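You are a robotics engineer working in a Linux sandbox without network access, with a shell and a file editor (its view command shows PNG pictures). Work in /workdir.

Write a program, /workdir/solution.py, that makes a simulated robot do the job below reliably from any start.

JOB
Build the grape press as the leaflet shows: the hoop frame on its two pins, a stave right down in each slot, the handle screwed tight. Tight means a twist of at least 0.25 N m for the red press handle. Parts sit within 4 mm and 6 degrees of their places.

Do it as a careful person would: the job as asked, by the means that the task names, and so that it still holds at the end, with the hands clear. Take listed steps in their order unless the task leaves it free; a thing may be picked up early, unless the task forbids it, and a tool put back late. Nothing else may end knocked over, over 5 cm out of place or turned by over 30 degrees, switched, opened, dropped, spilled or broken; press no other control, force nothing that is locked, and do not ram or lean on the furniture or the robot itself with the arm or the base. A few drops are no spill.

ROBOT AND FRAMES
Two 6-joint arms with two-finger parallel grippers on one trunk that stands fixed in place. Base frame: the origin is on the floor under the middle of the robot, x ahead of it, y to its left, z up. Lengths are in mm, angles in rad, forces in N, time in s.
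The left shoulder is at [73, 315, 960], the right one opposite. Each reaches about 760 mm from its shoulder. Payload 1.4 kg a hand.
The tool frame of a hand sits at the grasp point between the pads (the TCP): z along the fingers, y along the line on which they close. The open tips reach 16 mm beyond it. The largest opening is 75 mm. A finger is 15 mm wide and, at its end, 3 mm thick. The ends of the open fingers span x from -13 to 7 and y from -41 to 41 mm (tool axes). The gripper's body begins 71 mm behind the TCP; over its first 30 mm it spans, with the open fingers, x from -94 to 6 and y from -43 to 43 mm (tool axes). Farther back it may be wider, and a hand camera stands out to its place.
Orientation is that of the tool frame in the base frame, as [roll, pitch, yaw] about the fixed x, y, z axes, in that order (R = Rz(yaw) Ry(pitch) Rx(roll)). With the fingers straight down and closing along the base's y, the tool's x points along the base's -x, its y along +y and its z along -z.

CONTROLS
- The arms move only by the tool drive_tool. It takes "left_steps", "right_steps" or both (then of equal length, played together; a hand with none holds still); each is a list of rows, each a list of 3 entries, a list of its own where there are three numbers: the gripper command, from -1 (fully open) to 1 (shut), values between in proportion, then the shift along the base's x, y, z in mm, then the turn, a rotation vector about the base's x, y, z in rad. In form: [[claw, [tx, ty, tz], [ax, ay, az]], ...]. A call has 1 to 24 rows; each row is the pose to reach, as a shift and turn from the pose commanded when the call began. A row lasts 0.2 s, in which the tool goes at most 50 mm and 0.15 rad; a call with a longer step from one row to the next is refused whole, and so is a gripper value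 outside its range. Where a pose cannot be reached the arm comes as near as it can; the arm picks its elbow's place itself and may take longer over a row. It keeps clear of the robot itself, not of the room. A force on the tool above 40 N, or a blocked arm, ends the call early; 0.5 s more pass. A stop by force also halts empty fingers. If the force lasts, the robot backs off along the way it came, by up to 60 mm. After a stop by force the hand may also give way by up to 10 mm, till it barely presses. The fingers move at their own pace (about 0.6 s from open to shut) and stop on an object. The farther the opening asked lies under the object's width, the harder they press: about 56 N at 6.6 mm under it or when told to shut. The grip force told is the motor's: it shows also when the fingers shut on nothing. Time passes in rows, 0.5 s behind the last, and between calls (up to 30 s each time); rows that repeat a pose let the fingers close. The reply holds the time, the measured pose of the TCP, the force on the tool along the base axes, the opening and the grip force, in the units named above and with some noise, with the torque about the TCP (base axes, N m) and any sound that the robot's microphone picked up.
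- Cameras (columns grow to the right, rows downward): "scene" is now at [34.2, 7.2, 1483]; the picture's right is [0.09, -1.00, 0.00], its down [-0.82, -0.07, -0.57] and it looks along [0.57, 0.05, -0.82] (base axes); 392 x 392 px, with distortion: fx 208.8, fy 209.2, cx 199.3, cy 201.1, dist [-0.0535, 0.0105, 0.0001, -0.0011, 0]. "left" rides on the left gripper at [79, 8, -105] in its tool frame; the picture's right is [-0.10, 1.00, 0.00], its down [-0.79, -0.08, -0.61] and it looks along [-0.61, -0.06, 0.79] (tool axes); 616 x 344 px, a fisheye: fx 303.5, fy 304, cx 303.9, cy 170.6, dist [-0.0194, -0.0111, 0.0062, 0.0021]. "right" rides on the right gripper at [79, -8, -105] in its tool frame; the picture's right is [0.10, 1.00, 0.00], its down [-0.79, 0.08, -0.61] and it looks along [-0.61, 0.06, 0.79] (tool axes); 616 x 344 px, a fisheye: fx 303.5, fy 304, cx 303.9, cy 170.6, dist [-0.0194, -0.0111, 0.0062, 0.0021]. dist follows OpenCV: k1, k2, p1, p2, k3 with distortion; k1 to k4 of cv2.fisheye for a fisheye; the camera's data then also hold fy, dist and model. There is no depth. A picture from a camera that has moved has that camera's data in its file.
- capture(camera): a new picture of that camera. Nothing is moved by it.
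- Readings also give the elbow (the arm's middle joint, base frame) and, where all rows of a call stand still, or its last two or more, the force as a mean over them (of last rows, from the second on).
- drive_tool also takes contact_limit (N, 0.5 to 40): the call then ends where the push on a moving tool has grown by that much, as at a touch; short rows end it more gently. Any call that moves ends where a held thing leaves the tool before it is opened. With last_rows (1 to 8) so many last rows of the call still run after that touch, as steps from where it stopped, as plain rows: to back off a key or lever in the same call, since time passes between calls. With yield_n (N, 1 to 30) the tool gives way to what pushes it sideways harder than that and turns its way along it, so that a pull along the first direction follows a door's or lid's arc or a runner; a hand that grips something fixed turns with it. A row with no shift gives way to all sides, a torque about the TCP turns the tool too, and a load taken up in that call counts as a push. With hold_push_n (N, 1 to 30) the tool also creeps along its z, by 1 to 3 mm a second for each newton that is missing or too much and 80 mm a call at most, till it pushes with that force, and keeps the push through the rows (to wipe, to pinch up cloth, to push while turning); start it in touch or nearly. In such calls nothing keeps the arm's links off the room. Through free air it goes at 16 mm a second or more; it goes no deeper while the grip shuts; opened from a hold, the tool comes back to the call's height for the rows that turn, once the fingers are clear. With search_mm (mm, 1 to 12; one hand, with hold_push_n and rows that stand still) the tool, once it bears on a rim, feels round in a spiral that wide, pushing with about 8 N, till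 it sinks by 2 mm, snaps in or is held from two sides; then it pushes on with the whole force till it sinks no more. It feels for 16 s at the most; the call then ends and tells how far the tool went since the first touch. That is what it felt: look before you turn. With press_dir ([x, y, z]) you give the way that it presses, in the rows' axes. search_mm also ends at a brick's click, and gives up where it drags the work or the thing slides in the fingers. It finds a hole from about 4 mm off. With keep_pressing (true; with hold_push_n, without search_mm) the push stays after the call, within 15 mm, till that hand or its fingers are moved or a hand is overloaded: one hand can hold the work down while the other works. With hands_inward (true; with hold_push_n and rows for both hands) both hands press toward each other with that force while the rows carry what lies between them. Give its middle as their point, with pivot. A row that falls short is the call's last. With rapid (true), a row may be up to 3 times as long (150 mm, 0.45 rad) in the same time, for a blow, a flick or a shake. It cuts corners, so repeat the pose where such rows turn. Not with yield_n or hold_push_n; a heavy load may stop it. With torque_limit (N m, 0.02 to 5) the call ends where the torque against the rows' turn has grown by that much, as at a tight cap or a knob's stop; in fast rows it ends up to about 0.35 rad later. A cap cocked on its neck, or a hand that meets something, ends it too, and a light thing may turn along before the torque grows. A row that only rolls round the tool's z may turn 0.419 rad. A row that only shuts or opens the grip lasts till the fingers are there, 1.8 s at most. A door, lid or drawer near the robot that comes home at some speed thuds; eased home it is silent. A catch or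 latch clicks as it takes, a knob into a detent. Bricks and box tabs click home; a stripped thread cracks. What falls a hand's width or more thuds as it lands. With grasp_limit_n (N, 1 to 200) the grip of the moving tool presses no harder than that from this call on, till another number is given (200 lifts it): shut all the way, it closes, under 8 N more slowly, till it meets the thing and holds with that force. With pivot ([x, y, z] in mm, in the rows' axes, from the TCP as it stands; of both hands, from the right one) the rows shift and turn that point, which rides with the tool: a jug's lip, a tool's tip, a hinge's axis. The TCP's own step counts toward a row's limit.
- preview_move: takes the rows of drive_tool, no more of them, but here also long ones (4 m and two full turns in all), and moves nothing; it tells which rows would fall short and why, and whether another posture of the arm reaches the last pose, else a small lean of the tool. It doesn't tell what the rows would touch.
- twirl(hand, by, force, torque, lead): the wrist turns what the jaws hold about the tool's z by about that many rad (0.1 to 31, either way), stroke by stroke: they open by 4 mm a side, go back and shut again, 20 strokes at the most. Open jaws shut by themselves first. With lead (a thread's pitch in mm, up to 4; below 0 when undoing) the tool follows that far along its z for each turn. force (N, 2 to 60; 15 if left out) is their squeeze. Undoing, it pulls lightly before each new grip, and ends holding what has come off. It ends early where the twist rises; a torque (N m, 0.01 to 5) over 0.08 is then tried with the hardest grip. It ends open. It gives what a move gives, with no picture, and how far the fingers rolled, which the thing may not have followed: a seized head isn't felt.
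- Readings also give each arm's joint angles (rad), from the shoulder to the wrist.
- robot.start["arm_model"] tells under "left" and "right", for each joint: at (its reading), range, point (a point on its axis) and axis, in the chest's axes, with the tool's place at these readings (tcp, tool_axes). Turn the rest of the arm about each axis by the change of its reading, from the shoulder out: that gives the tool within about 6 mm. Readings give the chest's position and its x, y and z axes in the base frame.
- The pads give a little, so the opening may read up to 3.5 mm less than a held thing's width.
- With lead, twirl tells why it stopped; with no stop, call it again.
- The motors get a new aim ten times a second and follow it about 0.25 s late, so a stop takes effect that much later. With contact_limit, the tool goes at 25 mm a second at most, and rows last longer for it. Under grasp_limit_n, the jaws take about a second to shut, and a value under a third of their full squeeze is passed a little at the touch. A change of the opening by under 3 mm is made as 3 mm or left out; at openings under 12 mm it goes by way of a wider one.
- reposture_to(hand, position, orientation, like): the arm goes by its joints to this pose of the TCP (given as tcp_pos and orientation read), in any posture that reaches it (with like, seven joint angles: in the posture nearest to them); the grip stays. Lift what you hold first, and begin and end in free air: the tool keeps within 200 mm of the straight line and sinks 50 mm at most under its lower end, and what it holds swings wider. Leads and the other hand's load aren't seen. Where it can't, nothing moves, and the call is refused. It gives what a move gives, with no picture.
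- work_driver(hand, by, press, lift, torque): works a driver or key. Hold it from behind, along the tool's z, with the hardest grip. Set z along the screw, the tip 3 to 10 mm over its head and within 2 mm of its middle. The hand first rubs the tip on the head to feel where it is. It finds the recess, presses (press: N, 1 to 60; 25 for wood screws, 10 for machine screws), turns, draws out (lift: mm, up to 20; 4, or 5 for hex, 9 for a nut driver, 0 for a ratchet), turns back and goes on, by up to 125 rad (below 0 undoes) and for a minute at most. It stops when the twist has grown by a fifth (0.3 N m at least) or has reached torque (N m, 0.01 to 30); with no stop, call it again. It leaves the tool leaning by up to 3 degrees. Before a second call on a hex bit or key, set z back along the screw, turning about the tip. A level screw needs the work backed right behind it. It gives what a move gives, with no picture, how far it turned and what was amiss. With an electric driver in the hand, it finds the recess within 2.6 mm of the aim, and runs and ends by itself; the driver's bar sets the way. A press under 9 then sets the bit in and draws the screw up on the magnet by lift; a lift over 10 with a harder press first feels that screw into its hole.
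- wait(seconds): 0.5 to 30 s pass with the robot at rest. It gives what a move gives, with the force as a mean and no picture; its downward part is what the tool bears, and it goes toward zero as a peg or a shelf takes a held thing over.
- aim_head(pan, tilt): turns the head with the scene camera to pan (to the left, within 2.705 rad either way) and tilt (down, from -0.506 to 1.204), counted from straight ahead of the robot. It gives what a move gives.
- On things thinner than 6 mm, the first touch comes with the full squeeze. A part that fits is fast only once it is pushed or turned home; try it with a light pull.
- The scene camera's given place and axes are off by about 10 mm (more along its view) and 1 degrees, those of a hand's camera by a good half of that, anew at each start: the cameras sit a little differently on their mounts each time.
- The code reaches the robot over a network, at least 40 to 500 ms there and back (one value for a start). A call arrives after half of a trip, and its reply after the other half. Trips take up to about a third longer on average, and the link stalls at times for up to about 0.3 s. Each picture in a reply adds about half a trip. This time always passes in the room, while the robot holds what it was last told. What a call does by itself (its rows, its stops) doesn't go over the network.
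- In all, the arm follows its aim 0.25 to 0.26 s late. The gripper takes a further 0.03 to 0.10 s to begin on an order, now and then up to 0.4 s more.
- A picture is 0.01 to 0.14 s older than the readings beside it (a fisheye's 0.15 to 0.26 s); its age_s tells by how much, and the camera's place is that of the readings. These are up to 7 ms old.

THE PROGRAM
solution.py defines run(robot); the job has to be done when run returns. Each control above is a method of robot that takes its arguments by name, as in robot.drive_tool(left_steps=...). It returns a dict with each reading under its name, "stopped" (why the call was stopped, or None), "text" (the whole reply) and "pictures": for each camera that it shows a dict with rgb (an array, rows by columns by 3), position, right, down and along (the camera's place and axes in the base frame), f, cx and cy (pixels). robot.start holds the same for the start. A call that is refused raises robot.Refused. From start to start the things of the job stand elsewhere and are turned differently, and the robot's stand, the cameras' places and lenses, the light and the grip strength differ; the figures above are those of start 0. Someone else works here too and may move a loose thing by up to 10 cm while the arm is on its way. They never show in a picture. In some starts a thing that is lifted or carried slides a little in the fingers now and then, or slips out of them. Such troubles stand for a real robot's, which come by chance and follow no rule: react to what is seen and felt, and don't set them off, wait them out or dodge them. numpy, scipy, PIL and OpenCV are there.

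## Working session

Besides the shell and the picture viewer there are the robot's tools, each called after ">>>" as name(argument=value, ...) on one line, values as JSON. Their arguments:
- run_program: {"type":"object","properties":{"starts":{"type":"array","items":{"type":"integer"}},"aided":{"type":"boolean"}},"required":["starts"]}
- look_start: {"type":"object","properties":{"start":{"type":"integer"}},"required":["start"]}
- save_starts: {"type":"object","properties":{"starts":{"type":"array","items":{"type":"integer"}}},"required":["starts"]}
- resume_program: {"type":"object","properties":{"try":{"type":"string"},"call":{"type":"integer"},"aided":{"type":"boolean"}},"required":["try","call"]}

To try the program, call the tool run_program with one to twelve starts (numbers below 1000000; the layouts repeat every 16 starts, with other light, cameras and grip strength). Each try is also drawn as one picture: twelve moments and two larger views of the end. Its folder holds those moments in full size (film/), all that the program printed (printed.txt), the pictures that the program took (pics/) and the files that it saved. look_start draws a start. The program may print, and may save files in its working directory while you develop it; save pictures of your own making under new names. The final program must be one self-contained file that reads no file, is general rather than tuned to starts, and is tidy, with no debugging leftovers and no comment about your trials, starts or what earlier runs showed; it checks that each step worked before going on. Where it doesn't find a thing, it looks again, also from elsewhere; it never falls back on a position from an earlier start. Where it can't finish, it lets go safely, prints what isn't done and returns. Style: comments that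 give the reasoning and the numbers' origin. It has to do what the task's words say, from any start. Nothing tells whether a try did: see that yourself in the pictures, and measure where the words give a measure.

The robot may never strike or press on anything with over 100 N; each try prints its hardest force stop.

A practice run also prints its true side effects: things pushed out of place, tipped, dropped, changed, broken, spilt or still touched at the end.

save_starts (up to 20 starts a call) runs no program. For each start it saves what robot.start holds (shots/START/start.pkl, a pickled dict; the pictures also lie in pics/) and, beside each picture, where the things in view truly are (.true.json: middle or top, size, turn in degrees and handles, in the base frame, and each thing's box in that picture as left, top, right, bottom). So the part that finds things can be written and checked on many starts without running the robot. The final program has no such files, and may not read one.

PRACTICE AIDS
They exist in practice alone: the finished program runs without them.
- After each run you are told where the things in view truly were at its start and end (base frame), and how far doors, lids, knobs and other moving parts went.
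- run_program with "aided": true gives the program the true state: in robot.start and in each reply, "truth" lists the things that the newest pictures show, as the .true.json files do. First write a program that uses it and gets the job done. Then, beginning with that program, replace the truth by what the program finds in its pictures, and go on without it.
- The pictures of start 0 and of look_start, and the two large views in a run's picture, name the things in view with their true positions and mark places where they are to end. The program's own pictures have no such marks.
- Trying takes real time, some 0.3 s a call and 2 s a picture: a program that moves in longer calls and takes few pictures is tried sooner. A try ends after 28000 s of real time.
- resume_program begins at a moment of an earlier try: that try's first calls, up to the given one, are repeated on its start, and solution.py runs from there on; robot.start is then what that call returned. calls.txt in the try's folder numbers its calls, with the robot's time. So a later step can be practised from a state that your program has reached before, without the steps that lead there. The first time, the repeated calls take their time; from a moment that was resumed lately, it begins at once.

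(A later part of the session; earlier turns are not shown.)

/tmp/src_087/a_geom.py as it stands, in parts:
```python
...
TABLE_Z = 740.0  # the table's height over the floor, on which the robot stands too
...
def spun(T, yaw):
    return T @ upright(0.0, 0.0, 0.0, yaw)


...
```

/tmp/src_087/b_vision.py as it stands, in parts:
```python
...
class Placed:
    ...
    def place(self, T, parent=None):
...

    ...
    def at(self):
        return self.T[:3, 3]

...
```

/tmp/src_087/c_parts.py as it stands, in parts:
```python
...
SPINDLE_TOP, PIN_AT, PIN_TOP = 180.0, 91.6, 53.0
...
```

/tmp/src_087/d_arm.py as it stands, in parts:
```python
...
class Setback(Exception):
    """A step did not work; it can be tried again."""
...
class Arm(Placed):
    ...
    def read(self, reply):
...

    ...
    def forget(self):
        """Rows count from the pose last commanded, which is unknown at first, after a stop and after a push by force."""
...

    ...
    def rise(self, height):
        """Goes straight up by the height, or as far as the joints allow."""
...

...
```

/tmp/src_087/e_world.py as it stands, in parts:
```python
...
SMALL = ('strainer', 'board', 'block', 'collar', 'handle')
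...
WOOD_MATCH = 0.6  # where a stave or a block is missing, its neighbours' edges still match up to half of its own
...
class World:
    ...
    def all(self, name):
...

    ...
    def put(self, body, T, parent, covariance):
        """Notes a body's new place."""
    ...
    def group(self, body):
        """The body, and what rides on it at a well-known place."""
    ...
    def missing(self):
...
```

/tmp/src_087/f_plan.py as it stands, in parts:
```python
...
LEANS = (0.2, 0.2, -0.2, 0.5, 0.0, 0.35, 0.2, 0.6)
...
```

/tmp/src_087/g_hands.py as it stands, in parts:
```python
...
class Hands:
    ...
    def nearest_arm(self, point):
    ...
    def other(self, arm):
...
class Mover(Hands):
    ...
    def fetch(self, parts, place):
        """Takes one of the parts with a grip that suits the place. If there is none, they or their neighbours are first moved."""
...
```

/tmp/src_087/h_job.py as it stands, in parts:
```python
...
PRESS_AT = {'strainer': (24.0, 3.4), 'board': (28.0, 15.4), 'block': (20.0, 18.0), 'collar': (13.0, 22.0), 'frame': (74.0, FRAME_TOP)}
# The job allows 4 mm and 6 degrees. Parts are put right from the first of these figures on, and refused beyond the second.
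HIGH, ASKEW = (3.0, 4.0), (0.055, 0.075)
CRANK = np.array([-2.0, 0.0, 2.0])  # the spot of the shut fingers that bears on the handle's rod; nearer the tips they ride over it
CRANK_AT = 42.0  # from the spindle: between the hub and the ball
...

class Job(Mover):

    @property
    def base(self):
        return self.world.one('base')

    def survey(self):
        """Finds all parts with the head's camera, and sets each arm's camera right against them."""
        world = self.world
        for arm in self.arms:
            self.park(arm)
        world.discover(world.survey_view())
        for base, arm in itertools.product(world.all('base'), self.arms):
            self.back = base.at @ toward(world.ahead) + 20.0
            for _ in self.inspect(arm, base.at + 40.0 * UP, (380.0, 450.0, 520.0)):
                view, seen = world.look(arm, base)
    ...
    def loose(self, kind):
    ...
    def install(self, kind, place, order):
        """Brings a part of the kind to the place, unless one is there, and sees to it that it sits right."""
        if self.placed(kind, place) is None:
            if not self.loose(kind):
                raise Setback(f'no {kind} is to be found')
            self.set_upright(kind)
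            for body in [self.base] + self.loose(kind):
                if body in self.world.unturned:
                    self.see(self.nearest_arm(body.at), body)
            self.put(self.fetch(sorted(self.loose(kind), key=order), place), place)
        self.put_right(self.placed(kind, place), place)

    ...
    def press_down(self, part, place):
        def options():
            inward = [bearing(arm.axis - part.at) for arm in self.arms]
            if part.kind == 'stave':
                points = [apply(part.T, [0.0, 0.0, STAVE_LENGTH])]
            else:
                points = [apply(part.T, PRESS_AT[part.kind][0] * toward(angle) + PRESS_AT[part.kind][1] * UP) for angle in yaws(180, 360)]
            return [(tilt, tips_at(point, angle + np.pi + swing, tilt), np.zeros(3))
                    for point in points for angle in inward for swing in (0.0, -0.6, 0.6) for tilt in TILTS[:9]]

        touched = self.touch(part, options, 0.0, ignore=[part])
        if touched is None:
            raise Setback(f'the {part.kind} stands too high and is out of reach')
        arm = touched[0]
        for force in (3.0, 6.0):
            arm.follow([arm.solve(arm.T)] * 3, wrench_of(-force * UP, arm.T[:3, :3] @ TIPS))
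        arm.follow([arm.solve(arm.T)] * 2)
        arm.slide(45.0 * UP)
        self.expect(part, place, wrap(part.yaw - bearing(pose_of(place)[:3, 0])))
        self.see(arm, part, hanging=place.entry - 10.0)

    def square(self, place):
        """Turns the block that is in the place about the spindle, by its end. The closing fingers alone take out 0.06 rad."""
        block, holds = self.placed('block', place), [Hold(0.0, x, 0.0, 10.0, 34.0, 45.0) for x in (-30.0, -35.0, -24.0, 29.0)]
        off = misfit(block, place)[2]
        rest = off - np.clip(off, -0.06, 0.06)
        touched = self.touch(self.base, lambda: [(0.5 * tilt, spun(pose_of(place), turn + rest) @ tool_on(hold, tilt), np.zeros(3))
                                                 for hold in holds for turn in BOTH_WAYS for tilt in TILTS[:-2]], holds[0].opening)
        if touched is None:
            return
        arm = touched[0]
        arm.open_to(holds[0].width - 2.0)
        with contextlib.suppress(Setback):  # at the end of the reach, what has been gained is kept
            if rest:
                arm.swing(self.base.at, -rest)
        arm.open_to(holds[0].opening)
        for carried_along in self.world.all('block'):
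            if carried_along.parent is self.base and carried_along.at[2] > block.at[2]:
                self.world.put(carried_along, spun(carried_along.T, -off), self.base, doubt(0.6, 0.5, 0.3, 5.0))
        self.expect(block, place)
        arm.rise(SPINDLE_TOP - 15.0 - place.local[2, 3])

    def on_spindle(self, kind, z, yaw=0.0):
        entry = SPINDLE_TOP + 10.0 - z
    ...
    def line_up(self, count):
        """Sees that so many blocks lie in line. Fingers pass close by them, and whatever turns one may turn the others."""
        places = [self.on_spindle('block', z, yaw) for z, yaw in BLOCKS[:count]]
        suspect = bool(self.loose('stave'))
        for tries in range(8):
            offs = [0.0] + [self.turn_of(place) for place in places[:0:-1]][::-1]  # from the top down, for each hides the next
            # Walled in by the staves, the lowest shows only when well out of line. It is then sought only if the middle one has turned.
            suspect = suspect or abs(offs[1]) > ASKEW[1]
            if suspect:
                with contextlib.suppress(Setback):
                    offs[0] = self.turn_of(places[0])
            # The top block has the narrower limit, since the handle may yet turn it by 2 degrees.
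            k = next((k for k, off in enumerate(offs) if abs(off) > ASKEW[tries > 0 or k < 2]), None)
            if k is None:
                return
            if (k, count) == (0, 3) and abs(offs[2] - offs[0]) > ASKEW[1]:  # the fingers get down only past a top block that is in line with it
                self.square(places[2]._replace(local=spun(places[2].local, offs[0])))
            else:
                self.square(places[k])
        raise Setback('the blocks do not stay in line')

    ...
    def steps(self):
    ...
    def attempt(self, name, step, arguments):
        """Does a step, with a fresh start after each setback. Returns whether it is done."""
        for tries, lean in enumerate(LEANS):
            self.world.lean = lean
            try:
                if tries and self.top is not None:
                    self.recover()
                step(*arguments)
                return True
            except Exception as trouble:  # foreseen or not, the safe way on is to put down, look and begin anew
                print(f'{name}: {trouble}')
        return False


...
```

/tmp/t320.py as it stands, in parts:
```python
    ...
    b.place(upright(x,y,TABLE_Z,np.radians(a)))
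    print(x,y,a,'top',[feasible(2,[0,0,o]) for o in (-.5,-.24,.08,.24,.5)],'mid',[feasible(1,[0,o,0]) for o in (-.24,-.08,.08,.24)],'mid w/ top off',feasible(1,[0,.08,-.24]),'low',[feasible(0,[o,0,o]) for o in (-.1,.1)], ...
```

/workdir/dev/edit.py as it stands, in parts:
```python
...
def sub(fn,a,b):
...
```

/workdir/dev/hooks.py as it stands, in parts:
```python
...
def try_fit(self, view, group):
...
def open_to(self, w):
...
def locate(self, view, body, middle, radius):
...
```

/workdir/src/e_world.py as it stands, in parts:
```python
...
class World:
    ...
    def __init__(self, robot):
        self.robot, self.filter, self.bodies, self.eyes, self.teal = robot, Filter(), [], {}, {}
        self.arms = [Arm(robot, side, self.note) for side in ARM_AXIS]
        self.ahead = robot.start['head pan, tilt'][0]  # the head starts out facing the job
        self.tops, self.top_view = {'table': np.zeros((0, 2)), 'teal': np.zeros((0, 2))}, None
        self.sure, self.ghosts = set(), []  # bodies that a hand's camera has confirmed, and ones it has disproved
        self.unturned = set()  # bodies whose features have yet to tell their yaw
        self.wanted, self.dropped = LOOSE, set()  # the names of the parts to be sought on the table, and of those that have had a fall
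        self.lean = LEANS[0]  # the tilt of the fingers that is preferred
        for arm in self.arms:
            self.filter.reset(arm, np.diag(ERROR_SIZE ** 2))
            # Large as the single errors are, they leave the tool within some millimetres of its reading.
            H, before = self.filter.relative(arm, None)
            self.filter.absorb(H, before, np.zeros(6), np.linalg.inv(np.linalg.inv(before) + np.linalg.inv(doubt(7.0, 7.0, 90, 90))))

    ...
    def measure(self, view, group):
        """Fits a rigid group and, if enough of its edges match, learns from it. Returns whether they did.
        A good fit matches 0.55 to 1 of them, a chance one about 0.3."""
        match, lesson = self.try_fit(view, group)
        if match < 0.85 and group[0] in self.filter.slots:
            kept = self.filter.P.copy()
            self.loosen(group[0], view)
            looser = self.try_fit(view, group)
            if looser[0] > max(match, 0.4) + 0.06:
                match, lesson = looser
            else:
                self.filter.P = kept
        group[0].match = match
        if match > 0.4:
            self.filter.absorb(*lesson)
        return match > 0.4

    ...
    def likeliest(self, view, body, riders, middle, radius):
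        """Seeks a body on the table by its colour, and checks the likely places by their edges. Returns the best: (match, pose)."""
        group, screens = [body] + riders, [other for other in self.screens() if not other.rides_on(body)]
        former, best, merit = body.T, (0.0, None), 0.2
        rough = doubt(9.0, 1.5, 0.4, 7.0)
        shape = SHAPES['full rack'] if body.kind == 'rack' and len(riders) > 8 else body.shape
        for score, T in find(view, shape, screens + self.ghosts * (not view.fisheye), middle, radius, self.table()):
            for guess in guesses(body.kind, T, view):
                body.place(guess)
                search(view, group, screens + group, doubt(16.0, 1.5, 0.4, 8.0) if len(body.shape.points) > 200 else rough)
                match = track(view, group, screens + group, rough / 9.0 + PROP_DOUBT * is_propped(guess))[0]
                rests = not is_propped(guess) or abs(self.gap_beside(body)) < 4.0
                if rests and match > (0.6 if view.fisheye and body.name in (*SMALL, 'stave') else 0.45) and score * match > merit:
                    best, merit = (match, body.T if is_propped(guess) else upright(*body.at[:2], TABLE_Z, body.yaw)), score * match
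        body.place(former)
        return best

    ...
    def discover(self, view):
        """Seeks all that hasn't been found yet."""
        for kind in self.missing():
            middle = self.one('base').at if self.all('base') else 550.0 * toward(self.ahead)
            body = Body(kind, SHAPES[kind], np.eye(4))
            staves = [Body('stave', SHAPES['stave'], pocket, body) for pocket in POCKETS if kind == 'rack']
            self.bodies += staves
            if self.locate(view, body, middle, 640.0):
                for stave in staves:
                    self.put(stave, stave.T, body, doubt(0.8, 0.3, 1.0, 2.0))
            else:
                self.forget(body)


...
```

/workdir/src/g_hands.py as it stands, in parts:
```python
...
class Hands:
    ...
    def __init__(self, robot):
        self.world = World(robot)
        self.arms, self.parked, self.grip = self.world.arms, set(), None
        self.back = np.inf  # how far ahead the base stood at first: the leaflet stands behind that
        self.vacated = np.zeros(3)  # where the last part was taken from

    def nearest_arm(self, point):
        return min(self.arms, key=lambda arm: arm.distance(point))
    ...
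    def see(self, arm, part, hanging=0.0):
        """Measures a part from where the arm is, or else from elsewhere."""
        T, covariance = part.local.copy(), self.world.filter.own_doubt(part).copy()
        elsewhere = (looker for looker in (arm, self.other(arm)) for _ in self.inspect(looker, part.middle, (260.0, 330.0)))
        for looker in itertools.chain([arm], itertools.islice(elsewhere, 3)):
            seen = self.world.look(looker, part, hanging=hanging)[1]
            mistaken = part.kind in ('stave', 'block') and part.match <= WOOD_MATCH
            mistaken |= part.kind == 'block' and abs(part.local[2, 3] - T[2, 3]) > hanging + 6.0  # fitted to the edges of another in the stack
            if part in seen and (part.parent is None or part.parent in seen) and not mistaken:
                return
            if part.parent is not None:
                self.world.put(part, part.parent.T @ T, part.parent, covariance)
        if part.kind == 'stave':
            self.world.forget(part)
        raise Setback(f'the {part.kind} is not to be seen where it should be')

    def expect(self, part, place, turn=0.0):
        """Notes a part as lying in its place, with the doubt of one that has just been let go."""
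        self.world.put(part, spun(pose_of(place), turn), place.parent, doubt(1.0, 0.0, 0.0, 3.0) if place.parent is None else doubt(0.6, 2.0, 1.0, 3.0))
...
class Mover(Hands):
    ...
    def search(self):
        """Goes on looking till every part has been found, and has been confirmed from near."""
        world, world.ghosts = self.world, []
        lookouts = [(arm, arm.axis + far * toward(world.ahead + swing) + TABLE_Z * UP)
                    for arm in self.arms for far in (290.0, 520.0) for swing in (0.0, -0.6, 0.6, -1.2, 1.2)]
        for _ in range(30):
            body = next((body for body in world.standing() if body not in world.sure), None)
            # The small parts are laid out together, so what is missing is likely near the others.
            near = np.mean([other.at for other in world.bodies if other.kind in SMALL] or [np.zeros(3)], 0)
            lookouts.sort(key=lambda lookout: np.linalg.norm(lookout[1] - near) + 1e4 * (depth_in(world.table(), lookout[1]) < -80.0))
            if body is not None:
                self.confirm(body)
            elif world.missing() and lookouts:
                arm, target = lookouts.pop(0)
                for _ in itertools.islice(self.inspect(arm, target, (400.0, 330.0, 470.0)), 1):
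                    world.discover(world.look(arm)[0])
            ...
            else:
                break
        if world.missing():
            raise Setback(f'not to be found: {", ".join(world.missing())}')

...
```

```bash
cd /workdir && python - <<'E'
exec(open('/workdir/dev/edit.py').read())
# rack staves
sub('e',"""        match, lesson = self.try_fit(view, group)
        if match < 0.85 and group[0] in self.filter.slots:
""","""        match, lesson = self.try_fit(view, group)
        # A stave in the rack seldom leans, and a looser fit would take the edges of the one behind it for its own.
        if match < (WOOD_MATCH if group[0].parent in self.all('rack') else 0.85) and group[0] in self.filter.slots:
""")
# lenient second search
sub('e',"""        self.lean = LEANS[0]  # the tilt of the fingers that is preferred
""","""        self.lean = LEANS[0]  # the tilt of the fingers that is preferred
        self.lenient = False  # whether a search has just failed
""")
sub('e',"""        former, best, merit = body.T, (0.0, None), 0.2
""","""        # At the table's edge, a grey part stands out from the floor behind it only half as well as from the top.
        former, best, merit = body.T, (0.0, None), 0.1 if self.lenient else 0.2
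""")
sub('e',"self.locate(view, body, middle, 640.0)","self.locate(view, body, middle, 800.0 if self.lenient else 640.0)")
sub('g',"""        self.vacated = np.zeros(3)  # where the last part was taken from
""","""        self.vacated = np.zeros(3)  # where the last part was taken from
        self.lost_at = []  # the spot over which a part has just slipped out, if one has
""")
sub('g',"""                    for arm in self.arms for far in (290.0, 520.0) for swing in (0.0, -0.6, 0.6, -1.2, 1.2)]
""","""                    for arm in self.arms for far in (290.0, 520.0) for swing in (0.0, -0.6, 0.6, -1.2, 1.2)]
        lookouts += [(self.nearest_arm(spot), spot) for spot in self.lost_at]
""")
sub('g',"""            # The small parts are laid out together, so what is missing is likely near the others.
            near = np.mean([other.at for other in world.bodies if other.kind in SMALL] or [np.zeros(3)], 0)
""","""            # What is missing is likely near where it fell, or else near the small parts, which are laid out together.
            near = np.mean(self.lost_at or [other.at for other in world.bodies if other.kind in SMALL] or [np.zeros(3)], 0)
""")
sub('g',"""        if world.missing():
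            raise Setback(f'not to be found""","""        world.lenient = bool(world.missing())
        if world.missing():
            raise Setback(f'not to be found""")
sub('g',"""            self.world.forget(part)
            self.world.dropped.add(part.name)
            arm.load = part = None
""","""            self.world.forget(part)
            self.world.dropped.add(part.name)
            self.lost_at = [np.r_[part.at[:2], TABLE_Z]]
            arm.load = part = None
""")
sub('g',"has just slipped out, if one has","last slipped out, if one has")
# blocks
sub('h',"""# The job allows 4 mm and 6 degrees. Parts are put right from the first of these figures on, and refused beyond the second.
HIGH, ASKEW = (3.0, 4.0), (0.055, 0.075)
""","""# The job allows 4 mm and 6 degrees. Parts are put right from the first of these figures on, and refused beyond the second;
# a block that the staves keep the fingers from, beyond the third.
HIGH, ASKEW = (3.0, 4.0), (0.055, 0.075, np.radians(6.0))
""")
sub('h','''        """Turns the block that is in the place about the spindle, by its end. The closing fingers alone take out 0.06 rad."""
''','''        """Turns the block that is in the place about the spindle, by its end. Returns whether there was a way."""
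''')
sub('h',"""        rest = off - np.clip(off, -0.06, 0.06)
""","""        rest = off - np.clip(off, -0.06, 0.06)  # that much the closing fingers take out by themselves
""")
sub('h',"""        if touched is None:
            return
        arm = touched[0]
        arm.open_to(holds[0].width - 2.0)""","""        if touched is None:
            return False
        arm = touched[0]
        arm.open_to(holds[0].width - 2.0)""")
sub('h',"""        arm.rise(SPINDLE_TOP - 15.0 - place.local[2, 3])
""","""        arm.rise(SPINDLE_TOP - 15.0 - place.local[2, 3])
        return True
""")
sub('h',"""            k = next((k for k, off in enumerate(offs) if abs(off) > ASKEW[tries > 0 or k < 2]), None)
            if k is None:
                return
            if (k, count) == (0, 3) and abs(offs[2] - offs[0]) > ASKEW[1]:  # the fingers get down only past a top block that is in line with it
                self.square(places[2]._replace(local=spun(places[2].local, offs[0])))
            else:
                self.square(places[k])
""","""            askew = [k for k, off in enumerate(offs) if abs(off) > ASKEW[tries > 0 or k < 2]]
            for k in askew:
                if self.square(places[k]):
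                    break
                # The fingers get down to a lower block only past a top block that is turned alike.
                if abs(offs[k]) > ASKEW[1 + walled_in]:
                    self.square(places[-1]._replace(local=spun(places[-1].local, offs[k])))
                    break
            else:
                return
""")
sub('h',"""        suspect = bool(self.loose('stave'))
""","""        walled_in = not self.loose('stave')
        suspect = not walled_in
""")
# another part on later retries
sub('h',"""            self.put(self.fetch(sorted(self.loose(kind), key=order), place), place)
""","""            parts = sorted(self.loose(kind), key=order)
            first = self.setbacks // 2 % len(parts)  # after two setbacks another is tried, which also clears the view of this one
            self.put(self.fetch(parts[first:] + parts[:first], place), place)
""")
sub('h',"""class Job(Mover):

""","""class Job(Mover):
    \"\"\"The leaflet's steps.\"\"\"

    def __init__(self, robot):
        super().__init__(robot)
        self.setbacks = 0  # in the present step

""")
sub('h',"""        for tries, lean in enumerate(LEANS):
            self.world.lean = lean
            try:
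                if tries and self.top is not None:
""","""        for setbacks, lean in enumerate(LEANS):
            self.setbacks, self.world.lean = setbacks, lean
            try:
                if setbacks and self.top is not None:
""")
E
sed -n '/def line_up/,/def set_block/p' src/h_job.py; grep -n "attempt\|square\|setattr\|hasattr" dev/hooks.py | cut -c1-200; sed -i "s/'mid w\/ top off',feasible(1,\[0,.08,-.24\])/'mid w\/ top alike',[feasible(1,[0,o,o]) for o in (-.5,-.24,.24,.5)]/" /tmp/t320.py; python /tmp/t320.py | sed 's/top \[.*mid w/mid w/' | head -6
```

```text
    def line_up(self, count):
        """Sees that so many blocks lie in line. Fingers pass close by them, and whatever turns one may turn the others."""
        places = [self.on_spindle('block', z, yaw) for z, yaw in BLOCKS[:count]]
        walled_in = not self.loose('stave')
        suspect = not walled_in
        for tries in range(8):
            offs = [0.0] + [self.turn_of(place) for place in places[:0:-1]][::-1]  # from the top down, for each hides the next
            # Walled in by the staves, the lowest shows only when well out of line. It is then sought only if the middle one has turned.
            suspect = suspect or abs(offs[1]) > ASKEW[1]
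            if suspect:
                with contextlib.suppress(Setback):
                    offs[0] = self.turn_of(places[0])
            # The top block has the narrower limit, since the handle may yet turn it by 2 degrees.
            askew = [k for k, off in enumerate(offs) if abs(off) > ASKEW[tries > 0 or k < 2]]
            for k in askew:
                if self.square(places[k]):
                    break
                # The fingers get down to a lower block only past a top block that is turned alike.
                if abs(offs[k]) > ASKEW[1 + walled_in]:
                    self.square(places[-1]._replace(local=spun(places[-1].local, offs[k])))
                    break
            else:
                return
        raise Setback('the blocks do not stay in line')

    def set_block(self, k):
141:    if not hasattr(job.world, 'wanted'): job.world.wanted, job.world.dropped = LOOSE, set()
142:    if not hasattr(job.world, 'unturned'): job.world.unturned = set(); job.__dict__.pop('base', None)
143:    if not hasattr(job.world, 'sure'): job.world.sure, job.world.ghosts, job.grip = set(job.world.bodies), [], None; k += (k > 7) + (k > 19)
151:                if not job.attempt(name, step, arguments): job.withdraw(); raise RuntimeError('gave up ' + name)
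[493.  45. 740.] -86.0
501 48 -85 mid w/ top alike ['l18', 'l18', 'l18', 'l18'] low ['--', '--']
420 -37 -93 mid w/ top alike ['l18', 'l18', 'r18', 'r18'] low ['--', '--']
460 49 -88 mid w/ top alike ['l18', 'l18', 'l18', 'r18'] low ['--', '--']
442 37 -94 mid w/ top alike ['l18', 'l18', 'r18', 'r18'] low ['--', '--']
549 119 -87 mid w/ top alike ['l18', 'l18', 'l18', 'l18'] low ['--', '--']
```

```bash
cd /workdir; ls; ls src dev; diff <(cat /tmp/src_087/*.py) <(cat src/*.py)
```

```text
dev
old
pics
runs
shots
solution.py
src
start0
dev:
D.pkl
b.sh
ba.py
baskets.png
baskets2.png
cam.py
dr.sh
dry.py
edit.py
end.py
gw.py
hooks.py
kin.py
l.sh
last_frames.png
lay.pkl
lay.py
lib.py
m.png
m1.png
m2.png
map.py
mont.py
ms.py
off.py
ov.py
par.py
plot.py
pv.py
rec.pkl
replay.py
s311.png
sheet.py
side.png
st.py
sub.py
sv.py
sy.sh
syn.py
t1.py
t2.py
t3.py
t4.py
t5.py
t6.py
t7.py
tri.py
turns.py
u1.py
u10.py
u2.py
u3.py
u4.py
u5.py
u6.py
u7.py
u9.py
v.py
w.py
x.sh
xlib.py

src:
a_geom.py
b_vision.py
c_parts.py
d_arm.py
e_world.py
f_plan.py
g_hands.py
h_job.py
1177a1178
>         self.lenient = False  # whether a search has just failed
1250c1251,1252
<         if match < 0.85 and group[0] in self.filter.slots:
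---
>         # A stave in the rack seldom leans, and a looser fit would take the edges of the one behind it for its own.
>         if match < (WOOD_MATCH if group[0].parent in self.all('rack') else 0.85) and group[0] in self.filter.slots:
1336c1338,1339
<         former, best, merit = body.T, (0.0, None), 0.2
---
>         # At the table's edge, a grey part stands out from the floor behind it only half as well as from the top.
>         former, best, merit = body.T, (0.0, None), 0.1 if self.lenient else 0.2
1420c1423
<             if self.locate(view, body, middle, 640.0):
---
>             if self.locate(view, body, middle, 800.0 if self.lenient else 640.0):
1716a1720
>         self.lost_at = []  # the spot over which a part last slipped out, if one has
2137a2142
>         lookouts += [(self.nearest_arm(spot), spot) for spot in self.lost_at]
2140,2141c2145,2146
<             # The small parts are laid out together, so what is missing is likely near the others.
<             near = np.mean([other.at for other in world.bodies if other.kind in SMALL] or [np.zeros(3)], 0)
---
>             # What is missing is likely near where it fell, or else near the small parts, which are laid out together.
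>             near = np.mean(self.lost_at or [other.at for other in world.bodies if other.kind in SMALL] or [np.zeros(3)], 0)
2151a2157
>         world.lenient = bool(world.missing())
2211a2218
>             self.lost_at = [np.r_[part.at[:2], TABLE_Z]]
2239,2240c2246,2248
< # The job allows 4 mm and 6 degrees. Parts are put right from the first of these figures on, and refused beyond the second.
< HIGH, ASKEW = (3.0, 4.0), (0.055, 0.075)
---
> # The job allows 4 mm and 6 degrees. Parts are put right from the first of these figures on, and refused beyond the second;
> # a block that the staves keep the fingers from, beyond the third.
> HIGH, ASKEW = (3.0, 4.0), (0.055, 0.075, np.radians(6.0))
2251a2260,2264
>     """The leaflet's steps."""
> 
>     def __init__(self, robot):
>         super().__init__(robot)
>         self.setbacks = 0  # in the present step
2326c2339,2341
<             self.put(self.fetch(sorted(self.loose(kind), key=order), place), place)
---
>             parts = sorted(self.loose(kind), key=order)
>             first = self.setbacks // 2 % len(parts)  # after two setbacks another is tried, which also clears the view of this one
>             self.put(self.fetch(parts[first:] + parts[:first], place), place)
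2366c2381
<         """Turns the block that is in the place about the spindle, by its end. The closing fingers alone take out 0.06 rad."""
---
>         """Turns the block that is in the place about the spindle, by its end. Returns whether there was a way."""
2369c2384
<         rest = off - np.clip(off, -0.06, 0.06)
---
>         rest = off - np.clip(off, -0.06, 0.06)  # that much the closing fingers take out by themselves
2373c2388
<             return
---
>             return False
2384a2400
>         return True
2408c2424,2425
<         suspect = bool(self.loose('stave'))
---
>         walled_in = not self.loose('stave')
>         suspect = not walled_in
2417,2421c2434,2441
<             k = next((k for k, off in enumerate(offs) if abs(off) > ASKEW[tries > 0 or k < 2]), None)
<             if k is None:
<                 return
<             if (k, count) == (0, 3) and abs(offs[2] - offs[0]) > ASKEW[1]:  # the fingers get down only past a top block that is in line with it
<                 self.square(places[2]._replace(local=spun(places[2].local, offs[0])))
---
>             askew = [k for k, off in enumerate(offs) if abs(off) > ASKEW[tries > 0 or k < 2]]
>             for k in askew:
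>                 if self.square(places[k]):
>                     break
>                 # The fingers get down to a lower block only past a top block that is turned alike.
>                 if abs(offs[k]) > ASKEW[1 + walled_in]:
>                     self.square(places[-1]._replace(local=spun(places[-1].local, offs[k])))
>                     break
2423c2443
<                 self.square(places[k])
---
>                 return
2594,2595c2614,2615
<         for tries, lean in enumerate(LEANS):
<             self.world.lean = lean
---
>         for setbacks, lean in enumerate(LEANS):
>             self.setbacks, self.world.lean = setbacks, lean
2597c2617
<                 if tries and self.top is not None:
---
>                 if setbacks and self.top is not None:
```

```bash
cd /workdir; cat dev/dr.sh; cat dev/b.sh
```

```text
#!/bin/bash
# dev/dr.sh N... : dry runs on two cores, summary only; details in /tmp/d1.txt /tmp/d2.txt
cd /workdir; A=(); B=(); i=0; for s in "$@"; do if ((i++ % 2)); then A+=($s); else B+=($s); fi; done
python dev/dry.py "${A[@]}" > /tmp/d1.txt 2>&1 & python dev/dry.py "${B[@]}" > /tmp/d2.txt 2>&1; wait
cat /tmp/d1.txt /tmp/d2.txt | sort -n | awk '{n=0;w=0;t=0; for(i=1;i<=NF;i++){if($i~/!!|LIMIT|Error/)n++; if($i~/NOW|BAD/)w++; if($i~/>T/)t++}; printf "%s:%s b%d nw%d r%d %s | ", $1,$2,n,w,t,$NF}'; echo
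#!/bin/bash
# dev build: dev/b.sh "args of dev_run" [extra code on stdin with -]
cd /workdir; { cat src/*.py dev/hooks.py | sed "s/^        if merits\[best\] < /        DEV['merits'] = '%.2f vs %.2f' % (merits[best], np.max(merits * others))\n&/"; [ "$2" = "-" ] && cat; echo "def run(robot): dev_run(robot, $1)"; } > solution.py; python -c "import ast;ast.parse(open('/workdir/solution.py').read())"
```

```bash
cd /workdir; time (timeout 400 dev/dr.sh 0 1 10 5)
```

```text
0:11s b0 nw0 r2 crankL40 | 1:15s b0 nw0 r3 crankL40 | 5:11s b0 nw0 r2 crankR40 | 10:11s b0 nw0 r1 crankL40 | 
real	0m26.687s
user	0m46.903s
sys	0m0.836s
```

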